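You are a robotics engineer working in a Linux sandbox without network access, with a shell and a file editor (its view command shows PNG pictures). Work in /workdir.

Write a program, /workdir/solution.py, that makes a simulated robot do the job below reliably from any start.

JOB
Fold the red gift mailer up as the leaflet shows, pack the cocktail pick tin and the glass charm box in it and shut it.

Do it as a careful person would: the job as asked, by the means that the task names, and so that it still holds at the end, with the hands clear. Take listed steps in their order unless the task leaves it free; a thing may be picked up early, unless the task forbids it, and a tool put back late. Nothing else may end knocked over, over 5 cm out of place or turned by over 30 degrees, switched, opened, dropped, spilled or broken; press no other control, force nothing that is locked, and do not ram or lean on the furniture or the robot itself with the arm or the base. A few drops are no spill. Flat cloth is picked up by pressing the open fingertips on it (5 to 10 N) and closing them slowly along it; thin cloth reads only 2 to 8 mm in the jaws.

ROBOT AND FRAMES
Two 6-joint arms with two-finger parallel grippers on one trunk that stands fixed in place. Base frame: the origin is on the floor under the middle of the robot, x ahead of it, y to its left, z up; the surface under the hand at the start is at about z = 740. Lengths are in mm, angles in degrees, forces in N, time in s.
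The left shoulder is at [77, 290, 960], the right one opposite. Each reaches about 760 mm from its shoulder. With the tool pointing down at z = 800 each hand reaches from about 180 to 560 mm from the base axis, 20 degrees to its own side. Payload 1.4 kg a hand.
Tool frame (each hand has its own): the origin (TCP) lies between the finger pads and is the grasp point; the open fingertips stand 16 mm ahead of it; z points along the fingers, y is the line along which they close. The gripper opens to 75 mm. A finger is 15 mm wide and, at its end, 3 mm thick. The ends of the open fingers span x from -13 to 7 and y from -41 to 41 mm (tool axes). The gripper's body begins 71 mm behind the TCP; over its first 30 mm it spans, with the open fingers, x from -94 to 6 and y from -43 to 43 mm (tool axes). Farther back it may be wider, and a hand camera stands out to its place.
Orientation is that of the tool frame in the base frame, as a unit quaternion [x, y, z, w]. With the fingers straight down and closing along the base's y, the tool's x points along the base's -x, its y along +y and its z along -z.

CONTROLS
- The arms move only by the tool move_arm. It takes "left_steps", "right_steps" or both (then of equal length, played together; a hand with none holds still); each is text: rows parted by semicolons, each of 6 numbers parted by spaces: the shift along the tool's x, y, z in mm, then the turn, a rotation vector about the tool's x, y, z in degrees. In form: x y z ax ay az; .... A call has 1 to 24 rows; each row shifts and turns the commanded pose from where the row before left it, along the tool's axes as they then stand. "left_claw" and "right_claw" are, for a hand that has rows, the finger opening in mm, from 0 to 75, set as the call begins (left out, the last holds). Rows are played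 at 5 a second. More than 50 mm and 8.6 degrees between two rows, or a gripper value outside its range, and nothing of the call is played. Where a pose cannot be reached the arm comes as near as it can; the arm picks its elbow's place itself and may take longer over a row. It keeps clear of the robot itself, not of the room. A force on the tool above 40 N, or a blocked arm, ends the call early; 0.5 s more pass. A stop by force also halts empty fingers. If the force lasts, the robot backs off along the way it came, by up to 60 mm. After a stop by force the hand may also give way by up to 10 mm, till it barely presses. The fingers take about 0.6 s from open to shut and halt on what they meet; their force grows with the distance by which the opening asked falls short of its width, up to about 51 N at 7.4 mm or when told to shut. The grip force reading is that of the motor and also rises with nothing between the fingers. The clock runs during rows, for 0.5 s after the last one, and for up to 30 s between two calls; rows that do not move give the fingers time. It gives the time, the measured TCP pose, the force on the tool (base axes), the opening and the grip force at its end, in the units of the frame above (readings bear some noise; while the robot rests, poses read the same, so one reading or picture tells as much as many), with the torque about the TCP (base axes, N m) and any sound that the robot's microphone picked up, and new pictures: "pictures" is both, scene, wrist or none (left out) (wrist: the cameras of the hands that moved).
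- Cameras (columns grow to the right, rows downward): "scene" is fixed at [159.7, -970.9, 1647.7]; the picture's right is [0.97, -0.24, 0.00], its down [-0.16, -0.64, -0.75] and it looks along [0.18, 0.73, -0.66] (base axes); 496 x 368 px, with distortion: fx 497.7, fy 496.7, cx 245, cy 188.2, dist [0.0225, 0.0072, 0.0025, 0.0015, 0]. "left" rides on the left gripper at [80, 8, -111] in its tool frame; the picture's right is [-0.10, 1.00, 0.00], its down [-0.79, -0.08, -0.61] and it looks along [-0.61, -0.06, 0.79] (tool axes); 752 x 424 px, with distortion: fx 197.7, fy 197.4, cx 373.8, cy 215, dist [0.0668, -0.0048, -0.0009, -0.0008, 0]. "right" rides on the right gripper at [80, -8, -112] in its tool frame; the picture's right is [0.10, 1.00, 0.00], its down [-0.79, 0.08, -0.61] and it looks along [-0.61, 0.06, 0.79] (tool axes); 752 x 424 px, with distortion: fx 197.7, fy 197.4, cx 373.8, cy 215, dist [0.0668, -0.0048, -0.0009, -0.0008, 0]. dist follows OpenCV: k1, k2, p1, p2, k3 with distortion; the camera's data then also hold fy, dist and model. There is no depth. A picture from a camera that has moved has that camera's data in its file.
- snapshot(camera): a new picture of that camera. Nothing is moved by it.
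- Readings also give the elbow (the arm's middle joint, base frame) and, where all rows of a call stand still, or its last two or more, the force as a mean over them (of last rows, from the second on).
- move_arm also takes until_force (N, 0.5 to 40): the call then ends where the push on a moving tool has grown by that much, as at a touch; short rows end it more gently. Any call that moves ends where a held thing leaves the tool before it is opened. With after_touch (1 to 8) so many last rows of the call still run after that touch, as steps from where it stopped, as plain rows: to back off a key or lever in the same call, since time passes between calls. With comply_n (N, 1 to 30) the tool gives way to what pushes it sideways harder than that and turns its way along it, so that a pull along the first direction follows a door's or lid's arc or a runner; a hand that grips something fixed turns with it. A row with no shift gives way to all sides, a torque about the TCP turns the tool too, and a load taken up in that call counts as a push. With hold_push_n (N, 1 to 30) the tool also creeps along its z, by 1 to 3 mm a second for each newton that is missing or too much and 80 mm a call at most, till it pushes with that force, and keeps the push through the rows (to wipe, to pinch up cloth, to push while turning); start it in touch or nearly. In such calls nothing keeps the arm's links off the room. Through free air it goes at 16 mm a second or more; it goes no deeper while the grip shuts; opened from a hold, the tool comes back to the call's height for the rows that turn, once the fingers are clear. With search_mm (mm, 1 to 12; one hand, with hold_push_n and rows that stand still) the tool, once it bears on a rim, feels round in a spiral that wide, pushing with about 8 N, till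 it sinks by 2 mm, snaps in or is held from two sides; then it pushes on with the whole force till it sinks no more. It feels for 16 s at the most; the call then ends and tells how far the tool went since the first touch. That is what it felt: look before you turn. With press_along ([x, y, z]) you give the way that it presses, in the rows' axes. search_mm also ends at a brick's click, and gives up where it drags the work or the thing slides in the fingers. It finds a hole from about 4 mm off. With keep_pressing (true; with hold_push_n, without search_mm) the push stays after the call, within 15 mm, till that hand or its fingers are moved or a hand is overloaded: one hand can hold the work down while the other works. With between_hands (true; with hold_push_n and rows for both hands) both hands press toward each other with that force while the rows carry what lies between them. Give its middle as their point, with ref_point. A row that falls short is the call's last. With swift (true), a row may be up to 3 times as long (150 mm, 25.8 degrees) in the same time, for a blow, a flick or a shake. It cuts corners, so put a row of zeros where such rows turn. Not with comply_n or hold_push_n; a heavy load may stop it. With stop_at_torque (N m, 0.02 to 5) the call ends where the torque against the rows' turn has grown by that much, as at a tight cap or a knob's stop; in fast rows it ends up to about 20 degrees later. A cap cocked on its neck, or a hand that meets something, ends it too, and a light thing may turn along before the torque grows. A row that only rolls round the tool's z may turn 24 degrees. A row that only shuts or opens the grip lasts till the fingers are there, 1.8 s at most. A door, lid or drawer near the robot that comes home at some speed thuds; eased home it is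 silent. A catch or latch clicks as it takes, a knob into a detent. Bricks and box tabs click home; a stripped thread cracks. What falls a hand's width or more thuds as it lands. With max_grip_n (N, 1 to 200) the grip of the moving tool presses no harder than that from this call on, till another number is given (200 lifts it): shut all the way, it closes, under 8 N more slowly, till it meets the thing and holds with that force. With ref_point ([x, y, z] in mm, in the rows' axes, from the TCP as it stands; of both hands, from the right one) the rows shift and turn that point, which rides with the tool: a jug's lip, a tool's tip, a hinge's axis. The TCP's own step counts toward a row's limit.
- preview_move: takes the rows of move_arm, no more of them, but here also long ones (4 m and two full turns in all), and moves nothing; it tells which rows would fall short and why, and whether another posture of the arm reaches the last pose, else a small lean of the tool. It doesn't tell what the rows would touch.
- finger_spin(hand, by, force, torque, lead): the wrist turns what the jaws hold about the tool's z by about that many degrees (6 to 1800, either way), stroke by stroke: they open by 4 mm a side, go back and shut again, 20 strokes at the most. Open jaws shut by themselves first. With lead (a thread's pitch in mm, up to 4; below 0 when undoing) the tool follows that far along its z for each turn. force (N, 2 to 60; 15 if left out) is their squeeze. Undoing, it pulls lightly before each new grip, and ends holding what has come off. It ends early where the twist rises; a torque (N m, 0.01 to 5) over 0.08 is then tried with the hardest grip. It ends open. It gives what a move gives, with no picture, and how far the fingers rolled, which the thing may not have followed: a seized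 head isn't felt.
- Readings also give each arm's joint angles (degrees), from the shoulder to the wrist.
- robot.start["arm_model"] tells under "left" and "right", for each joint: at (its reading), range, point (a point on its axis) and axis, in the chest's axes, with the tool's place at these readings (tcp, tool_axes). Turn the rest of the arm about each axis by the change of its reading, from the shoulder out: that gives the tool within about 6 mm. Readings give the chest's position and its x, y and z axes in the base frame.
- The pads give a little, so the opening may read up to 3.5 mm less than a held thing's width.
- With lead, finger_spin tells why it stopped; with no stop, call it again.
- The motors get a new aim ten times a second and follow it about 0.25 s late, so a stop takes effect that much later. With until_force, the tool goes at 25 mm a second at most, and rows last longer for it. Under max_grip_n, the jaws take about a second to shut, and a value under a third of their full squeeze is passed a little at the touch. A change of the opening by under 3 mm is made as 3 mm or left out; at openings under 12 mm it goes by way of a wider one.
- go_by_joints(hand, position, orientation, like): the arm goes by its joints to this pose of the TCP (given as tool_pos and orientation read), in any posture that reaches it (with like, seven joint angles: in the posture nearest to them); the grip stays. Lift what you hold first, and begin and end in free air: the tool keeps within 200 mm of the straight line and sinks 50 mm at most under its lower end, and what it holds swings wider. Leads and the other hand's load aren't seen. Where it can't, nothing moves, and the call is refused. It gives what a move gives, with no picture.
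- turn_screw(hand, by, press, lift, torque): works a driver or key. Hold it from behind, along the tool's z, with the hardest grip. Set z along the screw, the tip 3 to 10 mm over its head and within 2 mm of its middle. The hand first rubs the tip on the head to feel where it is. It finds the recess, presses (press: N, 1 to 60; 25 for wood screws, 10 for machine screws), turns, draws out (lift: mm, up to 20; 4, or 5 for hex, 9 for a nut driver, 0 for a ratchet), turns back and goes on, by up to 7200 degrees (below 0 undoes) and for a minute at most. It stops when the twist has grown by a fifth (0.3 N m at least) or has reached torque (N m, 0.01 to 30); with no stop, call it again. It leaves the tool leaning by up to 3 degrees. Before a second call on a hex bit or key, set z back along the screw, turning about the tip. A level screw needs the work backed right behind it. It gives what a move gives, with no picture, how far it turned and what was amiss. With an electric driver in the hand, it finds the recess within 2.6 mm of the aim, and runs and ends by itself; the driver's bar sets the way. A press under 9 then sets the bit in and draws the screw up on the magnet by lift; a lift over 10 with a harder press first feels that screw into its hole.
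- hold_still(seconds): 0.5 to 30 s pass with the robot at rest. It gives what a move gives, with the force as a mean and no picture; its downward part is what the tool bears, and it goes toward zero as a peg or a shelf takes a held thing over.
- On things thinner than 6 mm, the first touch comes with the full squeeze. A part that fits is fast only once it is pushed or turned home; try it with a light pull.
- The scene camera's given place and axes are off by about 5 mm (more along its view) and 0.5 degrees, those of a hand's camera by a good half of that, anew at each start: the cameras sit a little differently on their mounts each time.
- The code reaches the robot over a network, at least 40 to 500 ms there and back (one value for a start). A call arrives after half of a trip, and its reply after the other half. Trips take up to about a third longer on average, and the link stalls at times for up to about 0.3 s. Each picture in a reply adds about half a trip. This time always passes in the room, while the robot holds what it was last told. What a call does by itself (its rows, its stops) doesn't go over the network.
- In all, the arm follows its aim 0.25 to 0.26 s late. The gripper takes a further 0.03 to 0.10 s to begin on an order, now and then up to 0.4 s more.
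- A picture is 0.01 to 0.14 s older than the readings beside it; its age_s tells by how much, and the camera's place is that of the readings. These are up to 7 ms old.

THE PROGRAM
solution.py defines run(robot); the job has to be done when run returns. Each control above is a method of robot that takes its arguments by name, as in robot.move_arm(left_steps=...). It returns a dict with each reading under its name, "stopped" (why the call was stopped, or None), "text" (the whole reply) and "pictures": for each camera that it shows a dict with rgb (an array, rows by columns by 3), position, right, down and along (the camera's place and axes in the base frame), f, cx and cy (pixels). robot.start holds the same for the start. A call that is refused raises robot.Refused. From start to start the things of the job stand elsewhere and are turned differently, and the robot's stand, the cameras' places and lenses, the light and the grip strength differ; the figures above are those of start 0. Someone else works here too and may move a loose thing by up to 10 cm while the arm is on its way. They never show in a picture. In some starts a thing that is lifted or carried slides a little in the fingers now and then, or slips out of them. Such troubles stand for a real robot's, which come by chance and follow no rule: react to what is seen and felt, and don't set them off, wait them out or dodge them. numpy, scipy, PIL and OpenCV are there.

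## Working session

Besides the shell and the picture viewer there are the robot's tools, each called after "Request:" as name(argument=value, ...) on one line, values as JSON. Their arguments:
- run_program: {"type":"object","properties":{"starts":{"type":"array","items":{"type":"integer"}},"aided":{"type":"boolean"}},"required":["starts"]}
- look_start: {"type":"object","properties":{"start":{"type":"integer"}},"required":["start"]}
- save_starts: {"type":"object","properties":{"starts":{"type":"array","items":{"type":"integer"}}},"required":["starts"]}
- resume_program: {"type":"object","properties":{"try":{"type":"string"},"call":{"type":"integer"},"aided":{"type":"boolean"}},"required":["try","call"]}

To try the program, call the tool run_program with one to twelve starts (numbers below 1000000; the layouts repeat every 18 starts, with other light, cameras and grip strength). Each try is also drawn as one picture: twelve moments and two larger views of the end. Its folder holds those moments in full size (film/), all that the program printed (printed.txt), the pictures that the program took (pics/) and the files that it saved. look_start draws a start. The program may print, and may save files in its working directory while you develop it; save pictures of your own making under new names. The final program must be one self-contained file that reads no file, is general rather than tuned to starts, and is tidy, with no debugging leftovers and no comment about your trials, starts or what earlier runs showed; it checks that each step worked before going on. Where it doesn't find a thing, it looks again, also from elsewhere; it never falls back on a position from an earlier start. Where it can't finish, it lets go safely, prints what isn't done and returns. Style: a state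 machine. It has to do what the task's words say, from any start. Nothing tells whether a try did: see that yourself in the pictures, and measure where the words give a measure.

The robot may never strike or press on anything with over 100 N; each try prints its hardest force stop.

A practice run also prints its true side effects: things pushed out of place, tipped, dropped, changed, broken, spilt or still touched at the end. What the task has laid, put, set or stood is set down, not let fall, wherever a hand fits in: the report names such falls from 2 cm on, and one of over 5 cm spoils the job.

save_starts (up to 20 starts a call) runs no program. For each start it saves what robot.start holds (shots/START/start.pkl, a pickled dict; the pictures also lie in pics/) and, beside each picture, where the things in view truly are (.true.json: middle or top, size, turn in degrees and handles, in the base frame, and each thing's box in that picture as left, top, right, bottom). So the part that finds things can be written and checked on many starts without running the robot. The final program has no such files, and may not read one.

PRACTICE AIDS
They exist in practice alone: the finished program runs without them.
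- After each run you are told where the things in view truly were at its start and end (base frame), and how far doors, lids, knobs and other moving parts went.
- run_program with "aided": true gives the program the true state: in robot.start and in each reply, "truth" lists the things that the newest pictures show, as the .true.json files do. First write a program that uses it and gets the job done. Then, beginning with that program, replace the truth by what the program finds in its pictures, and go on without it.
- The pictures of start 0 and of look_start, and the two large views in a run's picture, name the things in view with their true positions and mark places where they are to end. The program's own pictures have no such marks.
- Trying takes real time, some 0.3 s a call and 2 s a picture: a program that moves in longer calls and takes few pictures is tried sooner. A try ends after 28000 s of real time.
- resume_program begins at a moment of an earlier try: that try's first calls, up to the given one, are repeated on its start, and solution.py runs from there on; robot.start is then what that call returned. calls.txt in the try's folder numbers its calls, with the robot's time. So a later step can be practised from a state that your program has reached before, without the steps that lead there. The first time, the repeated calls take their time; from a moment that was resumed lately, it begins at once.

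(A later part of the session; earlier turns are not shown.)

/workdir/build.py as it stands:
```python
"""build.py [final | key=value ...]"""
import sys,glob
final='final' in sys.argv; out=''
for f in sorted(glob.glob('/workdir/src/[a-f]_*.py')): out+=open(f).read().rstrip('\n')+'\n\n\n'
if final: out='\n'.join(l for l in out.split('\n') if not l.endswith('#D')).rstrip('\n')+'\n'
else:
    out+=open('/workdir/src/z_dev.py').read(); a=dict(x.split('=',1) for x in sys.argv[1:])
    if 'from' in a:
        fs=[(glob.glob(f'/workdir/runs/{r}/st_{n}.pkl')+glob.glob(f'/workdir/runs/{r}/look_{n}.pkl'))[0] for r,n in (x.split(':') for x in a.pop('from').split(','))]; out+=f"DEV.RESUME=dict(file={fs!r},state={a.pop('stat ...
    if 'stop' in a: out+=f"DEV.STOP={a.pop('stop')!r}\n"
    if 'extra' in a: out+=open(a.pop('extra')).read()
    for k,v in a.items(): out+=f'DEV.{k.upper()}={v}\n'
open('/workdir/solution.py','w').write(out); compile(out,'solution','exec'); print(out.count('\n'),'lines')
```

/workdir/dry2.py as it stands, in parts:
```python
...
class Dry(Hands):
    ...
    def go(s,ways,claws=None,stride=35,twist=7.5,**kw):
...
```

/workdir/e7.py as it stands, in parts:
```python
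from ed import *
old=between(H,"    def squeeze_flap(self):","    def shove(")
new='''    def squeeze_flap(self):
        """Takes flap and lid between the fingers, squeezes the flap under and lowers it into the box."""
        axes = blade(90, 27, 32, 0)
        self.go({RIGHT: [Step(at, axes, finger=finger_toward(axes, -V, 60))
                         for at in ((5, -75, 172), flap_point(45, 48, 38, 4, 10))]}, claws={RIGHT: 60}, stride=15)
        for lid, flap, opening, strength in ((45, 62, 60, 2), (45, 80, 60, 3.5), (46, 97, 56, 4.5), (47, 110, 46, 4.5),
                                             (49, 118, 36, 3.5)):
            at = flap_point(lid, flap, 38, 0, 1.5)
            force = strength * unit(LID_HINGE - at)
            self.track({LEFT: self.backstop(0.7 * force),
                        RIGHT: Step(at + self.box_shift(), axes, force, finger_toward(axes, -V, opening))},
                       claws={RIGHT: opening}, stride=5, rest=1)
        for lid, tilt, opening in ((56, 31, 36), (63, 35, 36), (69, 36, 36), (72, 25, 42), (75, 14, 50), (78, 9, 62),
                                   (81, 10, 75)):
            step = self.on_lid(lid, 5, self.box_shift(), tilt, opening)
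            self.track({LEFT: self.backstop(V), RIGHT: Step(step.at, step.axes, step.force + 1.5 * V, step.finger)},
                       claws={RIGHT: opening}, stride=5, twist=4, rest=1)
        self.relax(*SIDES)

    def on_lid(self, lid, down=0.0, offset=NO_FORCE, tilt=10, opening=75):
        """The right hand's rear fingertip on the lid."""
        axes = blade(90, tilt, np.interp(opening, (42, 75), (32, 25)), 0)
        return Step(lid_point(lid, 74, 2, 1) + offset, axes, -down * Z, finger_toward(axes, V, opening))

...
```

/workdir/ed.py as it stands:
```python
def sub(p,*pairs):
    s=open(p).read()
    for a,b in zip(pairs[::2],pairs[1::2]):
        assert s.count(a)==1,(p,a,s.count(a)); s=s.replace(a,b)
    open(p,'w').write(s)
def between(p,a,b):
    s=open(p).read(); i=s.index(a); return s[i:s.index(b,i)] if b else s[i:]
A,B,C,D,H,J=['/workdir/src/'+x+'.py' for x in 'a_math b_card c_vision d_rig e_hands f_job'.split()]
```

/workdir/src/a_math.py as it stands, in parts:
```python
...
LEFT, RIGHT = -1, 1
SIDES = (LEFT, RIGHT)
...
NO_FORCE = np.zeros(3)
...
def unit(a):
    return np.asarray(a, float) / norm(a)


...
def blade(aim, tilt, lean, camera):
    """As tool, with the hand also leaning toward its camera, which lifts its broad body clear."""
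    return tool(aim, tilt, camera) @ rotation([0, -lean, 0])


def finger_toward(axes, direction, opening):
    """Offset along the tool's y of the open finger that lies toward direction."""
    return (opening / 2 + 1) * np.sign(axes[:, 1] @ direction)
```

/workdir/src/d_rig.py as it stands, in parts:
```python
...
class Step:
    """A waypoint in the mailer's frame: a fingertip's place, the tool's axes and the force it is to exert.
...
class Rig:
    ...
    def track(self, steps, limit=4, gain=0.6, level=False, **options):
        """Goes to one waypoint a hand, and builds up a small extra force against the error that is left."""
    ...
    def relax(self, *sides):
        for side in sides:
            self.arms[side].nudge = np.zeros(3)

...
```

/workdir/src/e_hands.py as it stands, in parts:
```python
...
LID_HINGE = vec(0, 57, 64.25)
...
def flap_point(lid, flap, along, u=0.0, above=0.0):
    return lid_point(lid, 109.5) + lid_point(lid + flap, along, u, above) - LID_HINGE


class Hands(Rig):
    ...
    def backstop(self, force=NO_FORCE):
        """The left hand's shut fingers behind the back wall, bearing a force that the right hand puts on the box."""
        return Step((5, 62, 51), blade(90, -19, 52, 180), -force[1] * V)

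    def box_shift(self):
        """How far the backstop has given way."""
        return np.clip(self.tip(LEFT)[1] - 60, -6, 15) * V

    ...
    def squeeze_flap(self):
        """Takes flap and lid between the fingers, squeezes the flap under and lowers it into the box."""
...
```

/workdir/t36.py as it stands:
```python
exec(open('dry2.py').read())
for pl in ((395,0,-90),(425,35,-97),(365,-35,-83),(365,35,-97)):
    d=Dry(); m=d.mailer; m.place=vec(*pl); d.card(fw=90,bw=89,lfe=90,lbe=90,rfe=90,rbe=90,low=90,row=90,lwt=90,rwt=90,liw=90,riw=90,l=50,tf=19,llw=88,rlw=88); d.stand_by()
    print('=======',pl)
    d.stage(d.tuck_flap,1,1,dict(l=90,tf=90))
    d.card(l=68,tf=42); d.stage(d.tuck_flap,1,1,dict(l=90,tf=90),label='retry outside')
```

```bash
cd /workdir && for r in 091 092; do cut -c1-130 runs/${r}_start*/out.txt | tail -n +12 | sed 's/_flap:[0-9]*//'; done
```

```text
411 squeeze R(5 -29 164)e(1 2 1)o60 M(5 -12 y-1)
412 squeeze L(8 59 51)e(3 -3 0)o0 R(1 -24 151)e(1 5 5)o60 tf=60 M(5 -14 y-2)
413 squeeze L(8 59 51)e(3 -3 0)o0 R(1 -21 140)e(1 5 5)o60 tf=80 M(5 -14 y-2)
414 squeeze L(8 59 51)e(3 -3 0)o0 R(1 -19 127)e(1 2 3)o57 l=47 tf=98 M(5 -14 y-2)
415 squeeze L(7 60 51)e(2 -2 0)o0 R(1 -20 115)e(1 -1 0)o47 l=51 tf=110 M(6 -13 y-1)
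416 squeeze L(6 62 51)e(1 0 0)o0 R(0 -21 107)e(0 -2 -1)o36 l=53 tf=116 M(4 -10 y-1)
417 squeeze L(5 65 51)e(0 3 0)o0 R(0 -30 85)e(-2 -13 -12)o36 l=69 tf=103 M(5 -8 y-1)
418 squeeze L(5 65 51)e(0 3 0)o0 R(1 -32 78)e(-1 -13 -10)o36 l=74 M(5 -8 y0)
419 squeeze L(6 66 51)e(1 4 0)o0 R(3 -32 74)e(1 -10 -7)o36 M(6 -7 y1)
420 squeeze L(5 66 51)e(0 4 0)o0 R(10 -27 74)e(8 0 -4)o42 M(9 -6 y3)
421 squeeze L(4 62 52)e(-1 0 1)o0 R(15 -27 74)e(13 7 -4)o50 M(11 -11 y5)
422 squeeze L(3 61 52)e(-2 -1 1)o0 R(4 -40 76)e(2 5 1)o62 M(11 -12 y5)
423 squeeze L(3 59 51)e(-2 -3 0)o0 R(2 -46 72)e(0 7 2)o75 M(11 -13 y5)
424 tuck L(-169 61 134)e(1 1 -1)o0 M(11 -13 y5)
425 push_lid_home:1567 R(2 -48 62)e(0 7 1)o75 l=84 tf=95 M(11 -13 y5)
426 push_lid_home:1570 R(4 -46 56)e(2 2 -6)o75 l=91 tf=88 M(10 -14 y5)
427 push_lid_home:1570 R(6 -45 56)e(1 1 0)o75 M(10 -14 y5)
428 lift:815<push_lid_home:1572 R(6 -42 130)e(0 3 4)o75 M(11 -13 y5)
429 stand_by:921 L(-244 -22 152)e(1 3 2)o75 R(248 -32 150)e(4 4 0)o75
  LOOK True [398.9  -2.7 -82.7] fw=90 bw=92 l=87 tf=88 lfe=88 lbe=88 low=90 lwt=80 liw=99 llw=88 rfe=88 rbe=88 row=90 rwt=80 riw=9
=== 429 shut_lid t=989 real=98 [398.9  -2.7 -82.7] fw=89 bw=91 l=92 tf=88 lfe=90 lbe=90 low=90 lwt=81 liw=99 llw=89 rfe=90 rbe=90 
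457 squeeze R(5 -29 168)e(1 3 5)o60 M(-1 -1 y1)
458 squeeze L(7 59 50)e(2 -3 -1)o0 R(2 -26 151)e(2 3 5)o60 tf=55 M(-1 -3 y1)
459 squeeze L(7 59 50)e(2 -3 -1)o0 R(3 -21 138)e(3 4 3)o60 tf=79 M(-1 -3 y1)
460 squeeze L(7 59 50)e(2 -3 -1)o0 R(3 -19 126)e(3 2 2)o56 l=48 tf=97 M(-1 -3 y1)
461 squeeze L(5 61 50)e(0 -1 -1)o0 R(0 -21 115)e(0 -2 -1)o46 l=52 tf=106 M(-4 -1 y0)
462 squeeze L(5 67 51)e(0 5 0)o0 R(-3 -18 110)e(-3 0 1)o37 tf=109 M(-7 6 y-1)
463 squeeze L(5 69 53)e(0 7 2)o0 R(-2 -26 86)e(-4 -13 -11)o34 l=70 tf=104 M(-5 8 y0)
464 squeeze L(5 68 53)e(0 6 2)o0 R(5 -26 76)e(3 -11 -12)o36 l=75 tf=107 M(-3 7 y1)
465 squeeze L(5 67 53)e(0 5 2)o0 R(5 -27 74)e(3 -8 -6)o36 M(-3 7 y1)
466 squeeze L(5 67 53)e(0 5 2)o0 R(9 -25 76)e(7 0 -3)o42 tf=102 M(-2 6 y3)
467 squeeze L(6 64 53)e(1 2 2)o0 R(8 -25 77)e(6 8 -1)o50 M(-2 2 y3)
468 squeeze L(6 56 51)e(1 -6 0)o0 R(2 -38 77)e(0 5 2)o62 M(-1 -6 y2)
469 squeeze L(6 55 51)e(1 -7 0)o0 R(1 -48 74)e(-1 10 3)o75 M(-1 -9 y2)
470 tuck L(-170 62 135)e(0 2 0)o0 M(-2 -9 y2)
471 push_lid_home:1567 R(2 -49 62)e(0 6 1)o75 l=85 tf=94 M(-2 -10 y2)
472 push_lid_home:1570 R(3 -49 58)e(1 0 -5)o75 l=91 tf=88 M(-1 -10 y2)
473 push_lid_home:1570 R(3 -48 57)e(0 1 -1)o75 M(-1 -10 y2)
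474 lift:815<push_lid_home:1572 R(0 -45 130)e(-3 3 3)o75 M(-1 -9 y2)
475 stand_by:921 L(-249 -31 149)e(-1 3 -1)o75 R(243 -30 153)e(1 3 3)o75
  LOOK True [399.4  -5.  -87.9] fw=90 bw=92 l=86 tf=88 lfe=88 lbe=88 low=90 lwt=80 liw=99 llw=88 rfe=88 rbe=88 row=90 rwt=80 riw=9
=== 475 shut_lid t=1184 real=107 [399.4  -5.  -87.9] fw=89 bw=91 l=92 tf=88 lfe=90 lbe=90 low=90 lwt=82 liw=98 llw=89 rfe=90 rbe=9
```

```bash
cd /workdir && cat > e8.py <<'EOF'
from ed import *
old=between(H,"    def squeeze_flap(self):","    def on_lid(")
new='''    def squeeze_flap(self):
        """Takes flap and lid between the fingers, squeezes the flap under and lowers it into the box."""
        def front_finger(at, tilt=27, opening=60, force=NO_FORCE):
            axes = blade(90, tilt, 32, 0)
            return Step(at, axes, force, finger_toward(axes, -V, opening))

        self.go({RIGHT: [front_finger(at) for at in ((5, -75, 172), flap_point(45, 48, 38, 4, 10))]},
                claws={RIGHT: 60}, stride=15)
        for lid, flap, tilt, opening, strength, down in (
                (45, 62, 27, 60, 2, 0), (45, 80, 27, 60, 3.5, 0), (46, 97, 27, 58, 4.5, 0), (47, 110, 27, 50, 4.5, 0),
                (49, 120, 27, 42, 4.5, 0), (53, 120, 29, 38, 4.5, 0.5), (58, 120, 32, 38, 4.2, 1.5),
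                (63, 120, 35, 38, 3.8, 2.5), (69, 119, 36, 38, 3.2, 3)):
            at = flap_point(lid, flap, 38, 0, 1.5)
            force = strength * unit(LID_HINGE - at) - down * Z
            self.track({LEFT: self.backstop(0.7 * force),
                        RIGHT: front_finger(at + self.box_shift(), tilt, opening, force)},
                       claws={RIGHT: opening}, stride=5, twist=4, rest=1)
        for lid, tilt, opening in ((72, 25, 42), (75, 14, 50), (78, 9, 62), (81, 10, 75)):
            step = self.on_lid(lid, 4, self.box_shift(), tilt, opening)
            self.track({LEFT: self.backstop(V), RIGHT: Step(step.at, step.axes, step.force + 1.5 * V, step.finger)},
                       claws={RIGHT: opening}, stride=5, twist=4, rest=1)
        self.relax(*SIDES)

'''
sub(H,old,new)
EOF
python3 e8.py; python3 t36.py | cut -c1-120 | grep -v "lift:\|push_flap_edge" | head -30; python3 build.py from=088_start33:401,088_start44:447,088_start34:433,088_start35:437,088_start43:408,088_start33:428,088_start44:498
cat > l.sh <<'EOF'
# l.sh RUN... : the squeeze phase
for r in "$@"; do echo "## $r"; grep -E "squeeze|push_lid_home|===|>>|LOOK|shove" runs/${r}_start*/out.txt | sed 's/_flap:[0-9]*//; s/ L([^)]*)e([^)]*)o0//; s/ lfe=.*//; s/push_lid_home:[0-9]*/home/' | cut -c1-110; done
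EOF
```

```text
======= (395, 0, -90)
## retry outside
======= (425, 35, -97)
## retry outside
======= (365, -35, -83)
## retry outside
======= (365, 35, -97)
## retry outside
2009 lines
```

Request:
resume_program(try="088_start33", call=401, aided=true)

```text
start 33: the program ran to its end; ended at 989 s after 29 calls; force stops 0; side effects: none; picture: runs/093_start33/film.png
truly, at the start (base frame, mm): red gift mailer middle [293.0, 103.0, 741.0], turned -89.0 degrees; cocktail pick tin middle [357.0, 416.0, 749.0], turned -106.0 degrees; red gift mailer inside top [297.0, 103.0, 743.0], turned -89.0 degrees; glass charm box middle [399.0, -287.0, 750.0], turned 176.0 degrees; red gift mailer left wall top middle [289.0, 263.0, 741.0], turned to 0.0 degrees (shut 90.0, open 0.0); red gift mailer left inner wall middle [289.0, 297.0, 741.0], turned to 0.0 degrees (shut 90.0, open 0.0); red gift mailer left outer wall middle [290.0, 228.0, 741.0], turned to -0.0 degrees (shut 90.0, open 0.0); red gift mailer left front ear middle [204.0, 216.0, 741.0], turned to -0.0 degrees (shut 90.0, open 0.0); red gift mailer left back ear middle [377.0, 220.0, 741.0], turned to 0.0 degrees (shut 90.0, open 0.0); red gift mailer left lid wing middle [465.0, 212.0, 741.0], turned to 0.0 degrees (shut 90.0, open 0.0); red gift mailer front wall middle [205.0, 101.0, 741.0], turned to 0.0 degrees (shut 90.0, open 0.0); red gift mailer back wall middle [381.0, 105.0, 741.0], turned to -0.0 degrees (shut 90.0, open 0.0); red gift mailer lid middle [467.0, 107.0, 741.0], turned to -0.0 degrees (shut 90.0, open 0.0); red gift mailer right outer wall middle [296.0, -22.0, 741.0], turned to -0.0 degrees (shut 90.0, open 0.0); red gift mailer right front ear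 middle [209.0, -14.0, 741.0], turned to -0.0 degrees (shut 90.0, open 0.0); red gift mailer right back ear middle [382.0, -10.0, 741.0], turned to 0.0 degrees (shut 90.0, open 0.0)
truly, at the end (base frame, mm): red gift mailer left wall top middle [376.0, 85.0, 805.0], turned to 80.6 degrees (shut 90.0, open 0.0); red gift mailer right wall top middle [374.0, -95.0, 805.0], turned to 81.4 degrees (shut 90.0, open 0.0); red gift mailer left outer wall middle [376.0, 88.0, 773.0], turned to 89.6 degrees (shut 90.0, open 0.0); red gift mailer left inner wall middle [376.0, 81.0, 775.0], turned to 98.7 degrees (shut 90.0, open 0.0); red gift mailer right outer wall middle [374.0, -99.0, 773.0], turned to 89.6 degrees (shut 90.0, open 0.0); red gift mailer right inner wall middle [374.0, -91.0, 775.0], turned to 97.8 degrees (shut 90.0, open 0.0); red gift mailer right lid wing middle [375.0, -87.0, 779.0], turned to 89.0 degrees (shut 90.0, open 0.0); red gift mailer lid middle [376.0, -5.0, 802.0], turned to 91.5 degrees (shut 90.0, open 0.0); red gift mailer front wall middle [318.0, -4.0, 773.0], turned to 89.3 degrees (shut 90.0, open 0.0); red gift mailer back wall middle [431.0, -6.0, 773.0], turned to 90.9 degrees (shut 90.0, open 0.0); mailer leaflet middle [690.0, 54.0, 873.0], turned -86.0 degrees
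truly, parts that move: red gift mailer left wall top turns from 90 (shut) to 0 (open) degrees: 0 at the start, 0 to 80.6 on the way, 80.6 at the end; red gift mailer left inner wall turns from 90 (shut) to 0 (open) degrees: 0 at the start, 0 to 98.7 on the way, 98.7 at the end; red gift mailer left outer wall turns from 90 (shut) to 0 (open) degrees: -0 at the start, -0 to 89.6 on the way, 89.6 at the end; red gift mailer left front ear turns from 90 (shut) to 0 (open) degrees: -0 at the start, -0 to -0 on the way, -0 at the end; red gift mailer left back ear turns from 90 (shut) to 0 (open) degrees: 0 at the start, 0 to 0 on the way, 0 at the end; red gift mailer left lid wing turns from 90 (shut) to 0 (open) degrees: 0 at the start, 0 to 89 on the way, 89 at the end; red gift mailer front wall turns from 90 (shut) to 0 (open) degrees: 0 at the start, 0 to 89.5 on the way, 89.3 at the end; red gift mailer back wall turns from 90 (shut) to 0 (open) degrees: -0 at the start, -0 to 90.9 on the way, 90.9 at the end
The mailer is folded, packed and shut.
```

Request:
resume_program(try="088_start44", call=447, aided=true)

```text
start 44: the program ran to its end; ended at 1185 s after 29 calls; force stops 0; side effects: none; picture: runs/094_start44/film.png
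truly, at the start (base frame, mm): red gift mailer middle [391.0, 191.0, 741.0], turned -121.0 degrees; cocktail pick tin middle [486.0, 500.0, 749.0], turned -88.0 degrees; red gift mailer inside top [394.0, 189.0, 743.0], turned -121.0 degrees; glass charm box middle [456.0, -222.0, 750.0], turned 85.0 degrees; red gift mailer front wall middle [315.0, 237.0, 741.0], turned to 0.0 degrees (shut 90.0, open 0.0); red gift mailer left front ear middle [375.0, 335.0, 741.0], turned to -0.0 degrees (shut 90.0, open 0.0); red gift mailer right front ear middle [257.0, 137.0, 741.0], turned to -0.0 degrees (shut 90.0, open 0.0); red gift mailer left outer wall middle [455.0, 299.0, 741.0], turned to -0.0 degrees (shut 90.0, open 0.0); red gift mailer right outer wall middle [326.0, 84.0, 741.0], turned to -0.0 degrees (shut 90.0, open 0.0); red gift mailer left wall top middle [473.0, 329.0, 741.0], turned to 0.0 degrees (shut 90.0, open 0.0); red gift mailer back wall middle [466.0, 146.0, 741.0], turned to -0.0 degrees (shut 90.0, open 0.0); red gift mailer right wall top middle [308.0, 54.0, 741.0], turned to 0.0 degrees (shut 90.0, open 0.0); red gift mailer left inner wall middle [490.0, 358.0, 741.0], turned to 0.0 degrees (shut 90.0, open 0.0); red gift mailer left back ear middle [524.0, 245.0, 741.0], turned to 0.0 degrees (shut 90.0, open 0.0); red gift mailer right inner wall middle [291.0, 25.0, 741.0], turned to 0.0 degrees (shut 90.0, open 0.0); red gift mailer right back ear middle [406.0, 48.0, 741.0], turned to 0.0 degrees (shut 90.0, open 0.0)
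truly, at the end (base frame, mm): red gift mailer left wall top middle [397.0, 86.0, 805.0], turned to 81.5 degrees (shut 90.0, open 0.0); red gift mailer right wall top middle [387.0, -94.0, 805.0], turned to 82.3 degrees (shut 90.0, open 0.0); red gift mailer left outer wall middle [397.0, 89.0, 773.0], turned to 89.6 degrees (shut 90.0, open 0.0); red gift mailer right outer wall middle [387.0, -98.0, 773.0], turned to 89.6 degrees (shut 90.0, open 0.0); red gift mailer left inner wall middle [397.0, 82.0, 775.0], turned to 97.8 degrees (shut 90.0, open 0.0); red gift mailer left lid wing middle [398.0, 78.0, 779.0], turned to 89.0 degrees (shut 90.0, open 0.0); red gift mailer right inner wall middle [388.0, -91.0, 774.0], turned to 97.0 degrees (shut 90.0, open 0.0); red gift mailer lid middle [393.0, -4.0, 802.0], turned to 91.5 degrees (shut 90.0, open 0.0); red gift mailer front wall middle [335.0, -1.0, 773.0], turned to 89.3 degrees (shut 90.0, open 0.0); red gift mailer tuck flap middle [339.0, -2.0, 772.0], turned to 88.1 degrees (shut 90.0, open 0.0); mailer leaflet middle [799.0, 170.0, 873.0], turned -95.0 degrees
truly, parts that move: red gift mailer front wall turns from 90 (shut) to 0 (open) degrees: 0 at the start, 0 to 89.5 on the way, 89.3 at the end; red gift mailer left front ear turns from 90 (shut) to 0 (open) degrees: -0 at the start, -0 to -0 on the way, -0 at the end; red gift mailer right front ear turns from 90 (shut) to 0 (open) degrees: -0 at the start, -0 to -0 on the way, -0 at the end; red gift mailer left outer wall turns from 90 (shut) to 0 (open) degrees: -0 at the start, -0 to 89.6 on the way, 89.6 at the end; red gift mailer right outer wall turns from 90 (shut) to 0 (open) degrees: -0 at the start, -0 to 89.6 on the way, 89.6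 at the end; red gift mailer left wall top turns from 90 (shut) to 0 (open) degrees: 0 at the start, 0 to 81.5 on the way, 81.5 at the end; red gift mailer back wall turns from 90 (shut) to 0 (open) degrees: -0 at the start, -0 to -0 on the way, -0 at the end; red gift mailer right wall top turns from 90 (shut) to 0 (open) degrees: 0 at the start, 0 to 82.3 on the way, 82.3 at the end
The mailer is folded, packed and shut.
```

```bash
cd /workdir && ls runs | tail -3; sh l.sh 093 094
```

```text
092_start44
093_start33
094_start44
## 093
=== 401 shut_lid t=936 real=0 [400.4   0.8 -88.6] fw=89 bw=91 l=48 tf=20
411 squeeze R(4 -29 167)e(0 3 3)o60 M(7 -12 y-1)
412 squeeze R(1 -23 150)e(1 5 4)o60 tf=54 M(7 -13 y-2)
413 squeeze R(1 -20 141)e(1 5 6)o60 tf=74 M(7 -13 y-2)
414 squeeze R(1 -20 126)e(1 0 2)o57 l=50 tf=93 M(7 -13 y-1)
415 squeeze R(-1 -20 116)e(-1 -4 -1)o50 l=54 tf=104 M(5 -11 y-2)
416 squeeze R(-2 -18 108)e(-2 -4 -1)o42 l=56 tf=115 M(4 -8 y-1)
417 squeeze R(-3 -17 102)e(-3 -1 0)o38 tf=123 M(3 -6 y-1)
418 squeeze R(0 -17 92)e(0 0 -3)o38 M(4 -8 y0)
419 squeeze R(0 -17 89)e(0 3 1)o38 l=59 tf=127 M(4 -8 y0)
420 squeeze R(0 -17 82)e(0 4 5)o38 l=64 M(4 -8 y0)
421 squeeze R(0 -22 83)e(-2 7 4)o42 tf=118 M(5 -10 y0)
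422 squeeze R(2 -27 80)e(0 10 2)o50 l=68 tf=104 M(5 -11 y0)
423 squeeze R(2 -34 77)e(0 11 1)o62 l=71 M(5 -12 y0)
424 squeeze R(2 -52 65)e(0 1 -5)o75 l=82 tf=97 M(4 -25 y-2)
426 home R(3 -53 60)e(1 2 -1)o75 l=86 tf=93 M(4 -25 y-2)
427 home R(5 -52 57)e(2 1 -4)o75 l=91 tf=88 M(5 -26 y-2)
428 home R(6 -50 57)e(1 1 0)o75 M(5 -26 y-2)
429 lift:815<home R(4 -46 131)e(-2 4 4)o75 M(5 -26 y-2)
  LOOK True [385.6   2.4 -89.4] fw=90 bw=91 l=86 tf=88
=== 430 shut_lid t=989 real=100 [385.6   2.4 -89.4] fw=89 bw=91 l=92 tf=88
## 094
=== 447 shut_lid t=1124 real=0 [403.4  -5.8 -90.1] fw=90 bw=91 l=49 tf=20
457 squeeze R(7 -30 166)e(3 2 2)o60 M(-2 0 y1)
458 squeeze R(3 -25 150)e(3 3 4)o60 tf=55 M(-2 -3 y0)
459 squeeze R(3 -21 139)e(3 4 4)o60 tf=78 M(-2 -3 y0)
460 squeeze R(3 -20 124)e(3 0 0)o57 l=50 tf=96 M(-2 -3 y0)
461 squeeze R(-1 -19 116)e(-1 -2 0)o50 tf=102 M(-5 0 y-1)
462 squeeze R(-2 -15 109)e(-2 -2 -1)o42 l=54 tf=122 M(-6 1 y-1)
463 squeeze R(-3 -14 104)e(-3 2 1)o38 tf=128 M(-6 1 y-1)
464 squeeze R(-2 -17 96)e(-2 2 1)o38 M(-6 1 y-1)
465 squeeze R(-3 -18 92)e(-3 3 4)o38 l=58 M(-6 1 y-1)
466 squeeze R(-3 -19 85)e(-3 4 8)o38 l=62 M(-6 1 y-1)
467 squeeze R(-3 -24 84)e(-5 6 5)o41 l=66 tf=118 M(-5 0 y-1)
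468 squeeze R(0 -28 80)e(-2 9 2)o50 l=70 tf=104 M(-4 0 y-1)
469 squeeze R(-1 -34 77)e(-3 11 2)o62 M(-4 -1 y-1)
470 squeeze R(2 -48 70)e(0 5 0)o75 l=78 tf=100 M(-3 -9 y-3)
472 home R(3 -52 63)e(1 3 2)o75 l=85 tf=94 M(-3 -10 y-3)
473 home R(5 -51 58)e(2 1 -5)o75 l=91 tf=88 M(-2 -11 y-3)
474 home R(6 -51 57)e(1 -1 -1)o75 M(-2 -11 y-3)
475 lift:815<home R(3 -47 135)e(-3 4 9)o75 M(-2 -11 y-3)
  LOOK True [398.   -5.3 -93.8] fw=90 bw=92 l=86 tf=88
=== 476 shut_lid t=1184 real=120 [398.   -5.3 -93.8] fw=89 bw=91 l=92 tf=88
```

```bash
cd /workdir && python3 - <<'EOF'
from ed import *
sub(H,"(63, 120, 35, 38, 3.8, 2.5), (69, 119, 36, 38, 3.2, 3))","(63, 120, 35, 38, 3.8, 2.7), (69, 119, 36, 38, 3.2, 3.5))","self.on_lid(lid, 4, self.box_shift(), tilt, opening)","self.on_lid(lid, 4.5, self.box_shift(), tilt, opening)")
EOF
python3 build.py from=088_start33:428,088_start44:498
```

```text
2009 lines
```

Request:
resume_program(try="088_start44", call=498, aided=true)

```text
start 44: the program ran to its end; ended at 1507 s after 124 calls; force stops 0; side effects: none; picture: runs/095_start44/film.png
truly, at the start (base frame, mm): red gift mailer middle [391.0, 191.0, 741.0], turned -121.0 degrees; cocktail pick tin middle [486.0, 500.0, 749.0], turned -88.0 degrees; red gift mailer inside top [394.0, 189.0, 743.0], turned -121.0 degrees; glass charm box middle [456.0, -222.0, 750.0], turned 85.0 degrees; red gift mailer front wall middle [315.0, 237.0, 741.0], turned to 0.0 degrees (shut 90.0, open 0.0); red gift mailer left front ear middle [375.0, 335.0, 741.0], turned to -0.0 degrees (shut 90.0, open 0.0); red gift mailer right front ear middle [257.0, 137.0, 741.0], turned to -0.0 degrees (shut 90.0, open 0.0); red gift mailer left outer wall middle [455.0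, 299.0, 741.0], turned to -0.0 degrees (shut 90.0, open 0.0); red gift mailer right outer wall middle [326.0, 84.0, 741.0], turned to -0.0 degrees (shut 90.0, open 0.0); red gift mailer left wall top middle [473.0, 329.0, 741.0], turned to 0.0 degrees (shut 90.0, open 0.0); red gift mailer back wall middle [466.0, 146.0, 741.0], turned to -0.0 degrees (shut 90.0, open 0.0); red gift mailer right wall top middle [308.0, 54.0, 741.0], turned to 0.0 degrees (shut 90.0, open 0.0); red gift mailer left inner wall middle [490.0, 358.0, 741.0], turned to 0.0 degrees (shut 90.0, open 0.0); red gift mailer left back ear middle [524.0, 245.0, 741.0], turned to 0.0 degrees (shut 90.0, open 0.0); red gift mailer right inner wall middle [291.0, 25.0, 741.0], turned to 0.0 degrees (shut 90.0, open 0.0); red gift mailer right back ear middle [406.0, 48.0, 741.0], turned to 0.0 degrees (shut 90.0, open 0.0)
truly, at the end (base frame, mm): red gift mailer middle [377.0, 3.0, 741.0], turned -86.0 degrees; red gift mailer left wall top middle [371.0, 93.0, 805.0], turned to 81.6 degrees (shut 90.0, open 0.0); red gift mailer right wall top middle [383.0, -87.0, 805.0], turned to 82.4 degrees (shut 90.0, open 0.0); red gift mailer left outer wall middle [371.0, 97.0, 773.0], turned to 89.6 degrees (shut 90.0, open 0.0); red gift mailer left inner wall middle [371.0, 89.0, 775.0], turned to 97.6 degrees (shut 90.0, open 0.0); red gift mailer left lid wing middle [373.0, 86.0, 779.0], turned to 89.0 degrees (shut 90.0, open 0.0); red gift mailer right outer wall middle [384.0, -90.0, 773.0], turned to 89.6 degrees (shut 90.0, open 0.0); red gift mailer right inner wall middle [383.0, -83.0, 774.0], turned to 96.9 degrees (shut 90.0, open 0.0); red gift mailer lid middle [378.0, 3.0, 802.0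], turned to 91.5 degrees (shut 90.0, open 0.0); red gift mailer tuck flap middle [324.0, 0.0, 772.0], turned to 88.1 degrees (shut 90.0, open 0.0); red gift mailer front wall middle [320.0, -1.0, 773.0], turned to 89.4 degrees (shut 90.0, open 0.0); mailer leaflet middle [799.0, 170.0, 873.0], turned -95.0 degrees
truly, parts that move: red gift mailer front wall turns from 90 (shut) to 0 (open) degrees: 0 at the start, 0 to 91.2 on the way, 89.4 at the end; red gift mailer left front ear turns from 90 (shut) to 0 (open) degrees: -0 at the start, -0 to -0 on the way, -0 at the end; red gift mailer right front ear turns from 90 (shut) to 0 (open) degrees: -0 at the start, -0 to -0 on the way, -0 at the end; red gift mailer left outer wall turns from 90 (shut) to 0 (open) degrees: -0 at the start, -0 to 90.4 on the way, 89.6 at the end; red gift mailer right outer wall turns from 90 (shut) to 0 (open) degrees: -0 at the start, -0 to 90.4 on the way, 89.6 at the end; red gift mailer left wall top turns from 90 (shut) to 0 (open) degrees: 0 at the start, 0 to 81.6 on the way, 81.6 at the end; red gift mailer back wall turns from 90 (shut) to 0 (open) degrees: -0 at the start, -0 to -0 on the way, -0 at the end; red gift mailer right wall top turns from 90 (shut) to 0 (open) degrees: 0 at the start, 0 to 82.4 on the way, 82.4 at the end
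The mailer is folded, packed and shut.
```

```bash
cd /workdir; sed 's/_flap:[0-9]*//; s/ lfe=.*//' runs/095_start44/out.txt | cut -c1-140
```

```text
resumed 498 1234.5 1234.5
=== 498 shut_lid t=1234 real=0 [334.2  -1.5 -98.6] fw=90 bw=91 l=70 tf=40
499 shove:1582 L(-121 -13 30)e(-1 -1 -2)o0 R(118 -7 37)e(-2 5 5)o0 fw=90 l=70 tf=40 low=90 lwt=82 llw=89 row=90 rwt=82 riw=97 rlw=89 M(0 -5 
500 shove:1584 L(-97 -16 31)e(-1 -4 1)o0 R(94 -5 37)e(-2 7 7)o0 M(-2 -5 y0)
501 slide:983<shove:1585 L(-97 -19 30)e(0 -3 -1)o0 R(93 4 40)e(-1 9 3)o0 M(-3 -4 y4 t1)
502 slide:983<shove:1585 L(-95 -13 30)e(2 3 -1)o0 R(96 -9 36)e(2 -4 -1)o0 M(0 -8 y-2)
503 slide:983<shove:1585 L(-98 -13 29)e(-1 3 -2)o0 R(94 -8 37)e(0 -3 0)o0 M(-2 -7 y-1 t1)
504 shove:1586 L(-192 -7 89)e(-2 5 -1)o0 R(193 -7 94)e(3 5 4)o0 M(-4 -6 y-2)
505 stand_by:921 L(-244 -27 151)e(1 3 1)o75 R(247 -24 156)e(2 6 6)o75 liw=98 M(-4 -6 y-2)
  LOOK True est fw=91 bw=91 l=70 tf=38 err [ 4.  -0.7  0.1]  
=== 505 shut_lid t=1249 real=21 [393.    3.3 -91.9] fw=90 bw=91 l=69 tf=40
506 push_flap_edge:1527 L(7 73 51)e(2 1 0)o0 R(-9 -120 69)e(-1 0 3)o0 M(-1 -4 y0)
507 push_flap_edge:1528 L(8 62 48)e(3 0 -3)o0 R(-7 -106 67)e(1 -1 2)o0 tf=44 M(-1 -4 y1)
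508 push_flap_edge:1532 L(6 52 48)e(1 -10 -3)o0 R(-6 -85 74)e(2 15 5)o0 l=53 tf=82 M(-1 -11 y1 t1)
509 push_flap_edge:1532 L(6 52 48)e(1 -10 -3)o0 R(-8 -79 81)e(0 11 5)o0 tf=86 M(-2 -13 y0 t3)
510 push_flap_edge:1532 L(7 55 48)e(2 -7 -3)o0 R(-10 -75 86)e(-2 0 4)o0 l=49 M(-3 -12 y0 t4)
511 push_flap_edge:1532 L(7 58 50)e(2 -4 -1)o0 R(-11 -63 76)e(-3 -2 2)o0 tf=95 M(-5 -6 y0 t3)
512 push_flap_edge:1535 L(9 62 51)e(4 0 0)o0 R(-10 -98 123)e(-2 3 4)o0 tf=53 M(-5 0 y-1)
513 push_flap_edge:1537 R(4 -93 179)e(-1 2 4)o0 M(-5 0 y-1)
514 squeeze R(5 -29 167)e(1 2 3)o60 M(-5 0 y-1)
515 squeeze L(8 60 52)e(3 -2 1)o0 R(4 -20 147)e(4 7 1)o60 M(-6 -3 y-1)
516 squeeze L(8 60 52)e(3 -2 1)o0 R(4 -21 139)e(4 5 4)o60 tf=64 M(-5 -3 y-1)
517 squeeze L(8 60 52)e(3 -2 1)o0 R(3 -25 122)e(3 -5 -2)o58 l=58 tf=75 M(-6 -3 y-1)
518 squeeze L(6 63 51)e(1 1 0)o0 R(-1 -24 113)e(-1 -8 -3)o50 l=61 tf=85 M(-9 1 y-2)
519 squeeze L(4 68 51)e(-1 6 0)o0 R(-1 -23 101)e(-1 -12 -8)o42 l=66 tf=90 M(-10 7 y0)
520 squeeze L(3 73 51)e(-2 11 0)o0 R(-1 -21 97)e(-1 -10 -5)o39 tf=93 M(-11 11 y1)
521 squeeze L(3 74 51)e(-2 12 0)o0 R(-1 -24 87)e(-1 -15 -8)o39 l=74 tf=89 M(-10 12 y1)
522 squeeze L(3 74 51)e(-2 12 0)o0 R(0 -26 78)e(0 -16 -10)o39 l=79 tf=84 M(-10 14 y2)
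523 squeeze L(2 76 51)e(-3 14 0)o0 R(-1 -26 73)e(-1 -15 -4)o39 tf=80 M(-11 15 y2)
524 squeeze L(2 68 52)e(-3 6 1)o0 R(10 -30 69)e(8 -12 -10)o42 l=82 tf=77 M(-5 7 y7)
525 squeeze L(5 62 52)e(0 0 1)o0 R(13 -33 68)e(11 -2 -11)o50 tf=70 M(-2 0 y7)
526 squeeze L(7 54 53)e(2 -8 2)o0 R(1 -36 74)e(-1 9 -1)o63 tf=61 M(-4 -8 y4)
527 squeeze L(8 49 54)e(3 -13 3)o0 R(0 -47 69)e(-2 12 -1)o75 tf=56 M(-4 -14 y2)
528 tuck L(-170 63 135)e(0 3 0)o0 M(-5 -15 y3)
529 push_lid_home:1571 R(3 -51 62)e(1 3 1)o75 l=86 tf=50 M(-5 -15 y3)
530 push_lid_home:1574 R(4 -50 63)e(1 2 1)o75 tf=48 M(-5 -15 y3)
531 push_lid_home:1574 R(4 -49 63)e(0 0 0)o75 tf=43 M(-5 -15 y3)
532 lift:815<push_lid_home:1576 R(3 -45 136)e(-1 4 3)o75 l=70 M(-5 -14 y3)
533 stand_by:921 L(-244 -35 151)e(-1 3 1)o75 R(252 -16 150)e(5 6 0)o75 M(-5 -14 y3)
  LOOK True est fw=91 bw=91 l=71 tf=40 err [ 4.2 -1.1 -0.6]  
=== 533 shut_lid t=1308 real=116 [383.2   7.9 -89.6] fw=91 bw=91 l=70 tf=44
534 push_flap_edge:1527 L(7 72 49)e(2 0 -2)o0 R(-9 -118 64)e(-1 1 3)o0 M(-1 -4 y1)
535 push_flap_edge:1528 L(6 61 47)e(1 -1 -4)o0 R(-6 -105 63)e(2 0 2)o0 tf=47 M(0 -3 y1)
536 push_flap_edge:1532 L(5 54 48)e(0 -8 -3)o0 R(-5 -86 68)e(3 15 3)o0 l=56 tf=81 M(-1 -8 y2)
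537 push_flap_edge:1532 L(6 54 48)e(1 -8 -3)o0 R(-9 -79 80)e(-1 11 7)o0 l=52 tf=86 M(-2 -11 y0 t3)
538 push_flap_edge:1532 L(6 55 48)e(1 -7 -3)o0 R(-10 -76 86)e(-2 0 4)o0 M(-3 -11 y0 t3)
539 push_flap_edge:1532 L(7 59 50)e(2 -3 -1)o0 R(-11 -63 77)e(-3 -2 2)o0 tf=96 M(-4 -6 y-1 t3)
540 push_flap_edge:1535 L(7 61 50)e(2 -1 -1)o0 R(-10 -99 123)e(-2 2 4)o0 tf=54 M(-3 -2 y1)
541 push_flap_edge:1537 R(6 -95 178)e(1 0 3)o0 M(-3 -2 y1)
542 squeeze R(6 -29 164)e(2 2 0)o60 M(-3 -2 y1)
543 squeeze L(8 60 51)e(3 -2 0)o0 R(5 -24 147)e(5 5 1)o60 M(-3 -2 y1)
544 squeeze L(7 58 51)e(2 -4 0)o0 R(5 -22 138)e(5 3 3)o60 tf=70 M(-4 -5 y1)
545 squeeze L(7 59 50)e(2 -3 -1)o0 R(2 -23 124)e(2 -2 0)o58 l=56 tf=84 M(-6 -4 y0)
546 squeeze L(5 66 51)e(0 4 0)o0 R(-2 -21 115)e(-2 -4 -2)o50 l=59 tf=88 M(-10 3 y-1)
547 squeeze L(4 69 51)e(-1 7 0)o0 R(-3 -20 105)e(-3 -11 -5)o43 l=63 tf=97 M(-11 7 y0)
548 squeeze L(4 71 51)e(-1 9 0)o0 R(-3 -23 97)e(-3 -12 -5)o39 l=67 tf=94 M(-11 9 y0)
549 squeeze L(4 73 51)e(-1 11 0)o0 R(-2 -24 88)e(-2 -14 -7)o39 l=72 tf=92 M(-10 12 y0)
550 squeeze L(4 74 52)e(-1 12 1)o0 R(-1 -26 79)e(-1 -15 -8)o39 l=77 tf=87 M(-9 14 y1)
551 squeeze L(4 75 52)e(-1 13 1)o0 R(-1 -27 74)e(-1 -15 -4)o39 l=80 tf=83 M(-10 14 y1)
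552 squeeze L(4 68 51)e(-1 6 0)o0 R(10 -29 70)e(8 -11 -9)o42 tf=79 M(-4 7 y6)
553 squeeze L(5 65 52)e(0 3 1)o0 R(13 -31 69)e(11 0 -9)o50 tf=71 M(-1 3 y7)
554 squeeze L(6 57 52)e(1 -5 1)o0 R(4 -35 73)e(2 6 -2)o63 tf=65 M(-3 -5 y5)
555 squeeze L(7 50 53)e(2 -12 2)o0 R(0 -46 69)e(-2 10 -1)o75 tf=59 M(-3 -13 y4)
556 tuck L(-170 60 133)e(0 0 -2)o0 M(-4 -13 y4)
557 push_lid_home:1571 R(3 -50 62)e(1 5 1)o75 l=86 tf=54 M(-3 -14 y4)
558 push_lid_home:1574 R(4 -48 63)e(1 2 1)o75 tf=49 M(-3 -14 y4)
559 push_lid_home:1574 R(4 -48 63)e(0 0 0)o75 tf=44 M(-3 -14 y4)
560 lift:815<push_lid_home:1576 R(4 -46 139)e(1 2 6)o75 l=70 M(-3 -13 y4)
561 stand_by:921 L(-240 -27 149)e(2 2 -1)o75 R(250 -26 151)e(2 6 1)o75 M(-3 -13 y4)
  LOOK True est fw=89 bw=91 l=71 tf=40 err [ 5.  -0.1 -0.3] tf=40/46 
=== 561 shut_lid t=1370 real=234 [375.   10.9 -86.3] fw=91 bw=91 l=70 tf=46
562 push_flap_edge:1527 L(7 73 53)e(2 1 2)o0 R(-6 -118 63)e(2 1 2)o0 M(0 -5 y0)
563 push_flap_edge:1528 L(7 61 48)e(2 -1 -3)o0 R(-6 -106 63)e(2 -1 2)o0 tf=48 M(0 -5 y0)
564 push_flap_edge:1532 L(5 52 48)e(0 -10 -3)o0 R(-3 -84 68)e(5 17 3)o0 l=55 tf=86 M(-1 -11 y1)
565 push_flap_edge:1532 L(5 53 48)e(0 -9 -3)o0 R(-9 -78 80)e(-1 12 7)o0 l=52 tf=89 M(-3 -13 y-1 t4)
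566 push_flap_edge:1532 L(5 53 48)e(0 -9 -3)o0 R(-10 -75 84)e(-2 1 2)o0 M(-4 -14 y-1 t4)
567 push_flap_edge:1532 L(6 58 49)e(1 -4 -2)o0 R(-11 -65 76)e(-3 -4 1)o0 tf=95 M(-6 -7 y-2 t3)
568 push_flap_edge:1535 L(8 62 50)e(3 0 -1)o0 R(-7 -100 123)e(1 1 4)o0 tf=56 M(-4 0 y-1)
569 push_flap_edge:1537 R(6 -91 180)e(1 4 5)o0 M(-4 0 y-1)
570 squeeze R(8 -27 164)e(4 4 0)o60 M(-4 0 y-1)
571 squeeze L(8 60 50)e(3 -2 -1)o0 R(4 -20 148)e(4 7 2)o60 M(-4 -3 y-1)
572 squeeze L(7 58 49)e(2 -4 -2)o0 R(3 -18 141)e(3 7 6)o60 tf=63 M(-4 -5 y-1)
573 squeeze L(7 59 49)e(2 -3 -2)o0 R(1 -25 122)e(1 -4 -2)o57 l=61 tf=68 M(-6 -4 y-1)
574 squeeze L(5 62 49)e(0 0 -2)o0 R(0 -27 110)e(0 -10 -7)o50 l=67 tf=72 M(-7 -1 y-1)
575 squeeze L(3 68 49)e(-2 6 -2)o0 R(0 -25 100)e(0 -13 -9)o43 l=71 tf=78 M(-9 6 y1)
576 squeeze L(0 73 50)e(-5 11 -1)o0 R(1 -23 92)e(1 -12 -10)o38 l=75 tf=80 M(-9 12 y3)
577 squeeze L(1 77 50)e(-4 15 -1)o0 R(3 -21 84)e(3 -12 -11)o38 l=79 M(-8 16 y4)
578 squeeze L(2 78 50)e(-3 16 -1)o0 R(2 -21 77)e(2 -13 -10)o38 l=82 tf=77 M(-9 19 y3)
579 squeeze L(2 79 50)e(-3 17 -1)o0 R(2 -22 76)e(2 -12 -1)o38 tf=74 M(-9 19 y3)
580 squeeze L(6 70 52)e(1 8 1)o0 R(8 -27 73)e(6 -9 -6)o42 M(-2 9 y4)
581 squeeze L(7 64 53)e(2 2 2)o0 R(10 -30 68)e(8 0 -10)o50 tf=69 M(-1 2 y5)
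582 squeeze L(6 55 54)e(1 -7 3)o0 R(4 -36 73)e(2 7 -3)o62 tf=62 M(-3 -8 y4)
583 squeeze L(8 49 54)e(3 -13 3)o0 R(0 -48 73)e(-2 11 3)o75 l=79 tf=56 M(-3 -14 y3)
584 tuck L(-170 64 135)e(0 4 0)o0 M(-3 -14 y3)
585 push_lid_home:1571 R(4 -52 62)e(2 3 1)o75 l=86 tf=50 M(-2 -14 y3)
586 push_lid_home:1574 R(5 -51 62)e(0 1 0)o75 M(-2 -14 y3)
587 push_lid_home:1574 R(5 -51 63)e(0 1 0)o75 tf=42 M(-2 -14 y3)
588 lift:815<push_lid_home:1576 R(4 -48 138)e(-1 3 6)o75 l=70 tf=46 M(-3 -14 y3)
589 stand_by:921 L(-243 -13 149)e(-1 1 -1)o75 R(250 -41 149)e(3 5 -1)o75 M(-3 -14 y3)
  LOOK True est fw=91 bw=91 l=71 tf=43 err [ 4.9 -0.9 -0.4]  
=== 589 shut_lid t=1433 real=339 [365.9  12.1 -83.4] fw=91 bw=91 l=70 tf=46
590 shove:1582 L(-119 -16 30)e(1 -4 -2)o0 R(123 -8 34)e(3 4 2)o0 M(-1 -5 y0)
591 shove:1584 L(-94 -9 34)e(2 3 4)o0 R(96 -9 35)e(0 3 5)o0 M(1 -5 y0)
592 slide:983<shove:1585 L(-92 -14 32)e(1 -5 -2)o0 R(98 -3 36)e(2 6 0)o0 M(3 -5 y4)
593 slide:983<shove:1585 L(-94 -12 32)e(0 -3 -2)o0 R(97 -6 36)e(1 3 1)o0 M(2 -6 y2 t1)
594 shove:1586 L(-190 -10 91)e(0 2 1)o0 R(192 -7 92)e(2 5 2)o0 M(2 -5 y2)
595 stand_by:921 L(-244 -24 153)e(1 6 3)o75 R(245 -23 152)e(0 7 2)o75 M(2 -5 y2)
  LOOK True est fw=91 bw=90 l=71 tf=43 err [ 4.4 -0.6 -0.2]  
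=== 595 shut_lid t=1447 real=352 [394.4  -2.6 -88.2] fw=91 bw=91 l=69 tf=46
596 push_flap_edge:1527 L(7 72 50)e(2 0 -1)o0 R(-10 -117 61)e(-2 1 1)o0 M(-1 -4 y0)
597 push_flap_edge:1528 L(7 61 47)e(2 -1 -4)o0 R(-7 -104 62)e(1 0 1)o0 tf=48 M(0 -2 y1)
598 push_flap_edge:1532 L(7 51 47)e(2 -11 -4)o0 R(-7 -71 79)e(1 19 7)o0 l=48 tf=97 M(-1 -14 y0 t3)
599 push_flap_edge:1532 L(8 53 48)e(3 -9 -3)o0 R(-9 -68 86)e(-1 7 4)o0 M(-2 -14 y0 t5)
600 push_flap_edge:1532 L(6 55 48)e(1 -7 -3)o0 R(-11 -61 78)e(-3 0 3)o0 tf=101 M(-5 -10 y0 t3)
601 push_flap_edge:1535 L(8 59 48)e(3 -3 -3)o0 R(-8 -99 123)e(0 2 4)o0 tf=58 M(-4 -3 y0)
602 push_flap_edge:1537 R(5 -94 180)e(0 1 5)o0 M(-4 -3 y0)
603 squeeze R(5 -28 165)e(1 3 1)o60 M(-4 -3 y0)
604 squeeze L(8 58 48)e(3 -4 -3)o0 R(3 -24 148)e(3 7 2)o60 M(-4 -4 y1)
605 squeeze L(8 58 48)e(3 -4 -3)o0 R(5 -22 137)e(5 4 2)o60 tf=73 M(-4 -4 y0)
606 squeeze L(7 59 48)e(2 -3 -3)o0 R(2 -24 123)e(2 -3 -2)o57 l=55 tf=88 M(-6 -4 y-1)
607 squeeze L(5 62 49)e(0 0 -2)o0 R(-1 -23 114)e(-1 -6 -3)o51 l=58 tf=94 M(-9 0 y-1)
608 squeeze L(4 68 50)e(-1 6 -1)o0 R(-2 -19 107)e(-2 -7 -2)o42 tf=101 M(-10 6 y0)
609 squeeze L(3 73 51)e(-2 11 0)o0 R(-4 -16 105)e(-4 -5 3)o38 tf=104 M(-11 10 y0)
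610 squeeze L(3 73 52)e(-2 11 1)o0 R(-3 -15 87)e(-3 -6 -8)o38 l=70 tf=117 M(-10 11 y1)
611 squeeze L(3 70 52)e(-2 8 1)o0 R(9 -17 78)e(9 -6 -10)o38 l=72 M(-4 9 y7)
612 squeeze L(3 70 52)e(-2 8 1)o0 R(9 -17 70)e(9 -2 -7)o39 l=77 M(-4 8 y7)
613 squeeze L(3 66 52)e(-2 4 1)o0 R(8 -20 75)e(6 3 -4)o42 l=74 M(-4 4 y6)
614 squeeze L(6 58 52)e(1 -4 1)o0 R(3 -30 77)e(1 4 -1)o50 tf=103 M(-7 -4 y3)
615 squeeze L(8 48 54)e(3 -14 3)o0 R(-4 -38 80)e(-6 11 4)o62 M(-6 -16 y2)
616 squeeze L(8 47 54)e(3 -15 3)o0 R(-1 -47 73)e(-3 13 3)o75 M(-6 -17 y2)
617 tuck L(-172 64 134)e(-2 4 -1)o0 M(-6 -17 y2)
618 push_lid_home:1571 R(0 -48 63)e(-2 7 2)o75 l=84 tf=96 M(-6 -17 y2)
619 push_lid_home:1574 R(0 -47 58)e(0 1 -5)o75 l=91 tf=88 M(-6 -17 y2)
620 push_lid_home:1574 R(-1 -46 58)e(-1 1 0)o75 M(-6 -17 y2)
621 lift:815<push_lid_home:1576 R(0 -44 133)e(0 2 5)o75 M(-6 -17 y2)
622 stand_by:921 L(-247 -22 150)e(0 0 0)o75 R(247 -33 151)e(4 5 1)o75 M(-6 -17 y2)
  LOOK True est fw=90 bw=91 l=87 tf=88 err [ 4.6 -0.5  0.4] l=87/92 
=== 622 shut_lid t=1506 real=462 [381.6   2.5 -85.6] fw=89 bw=91 l=92 tf=88
```

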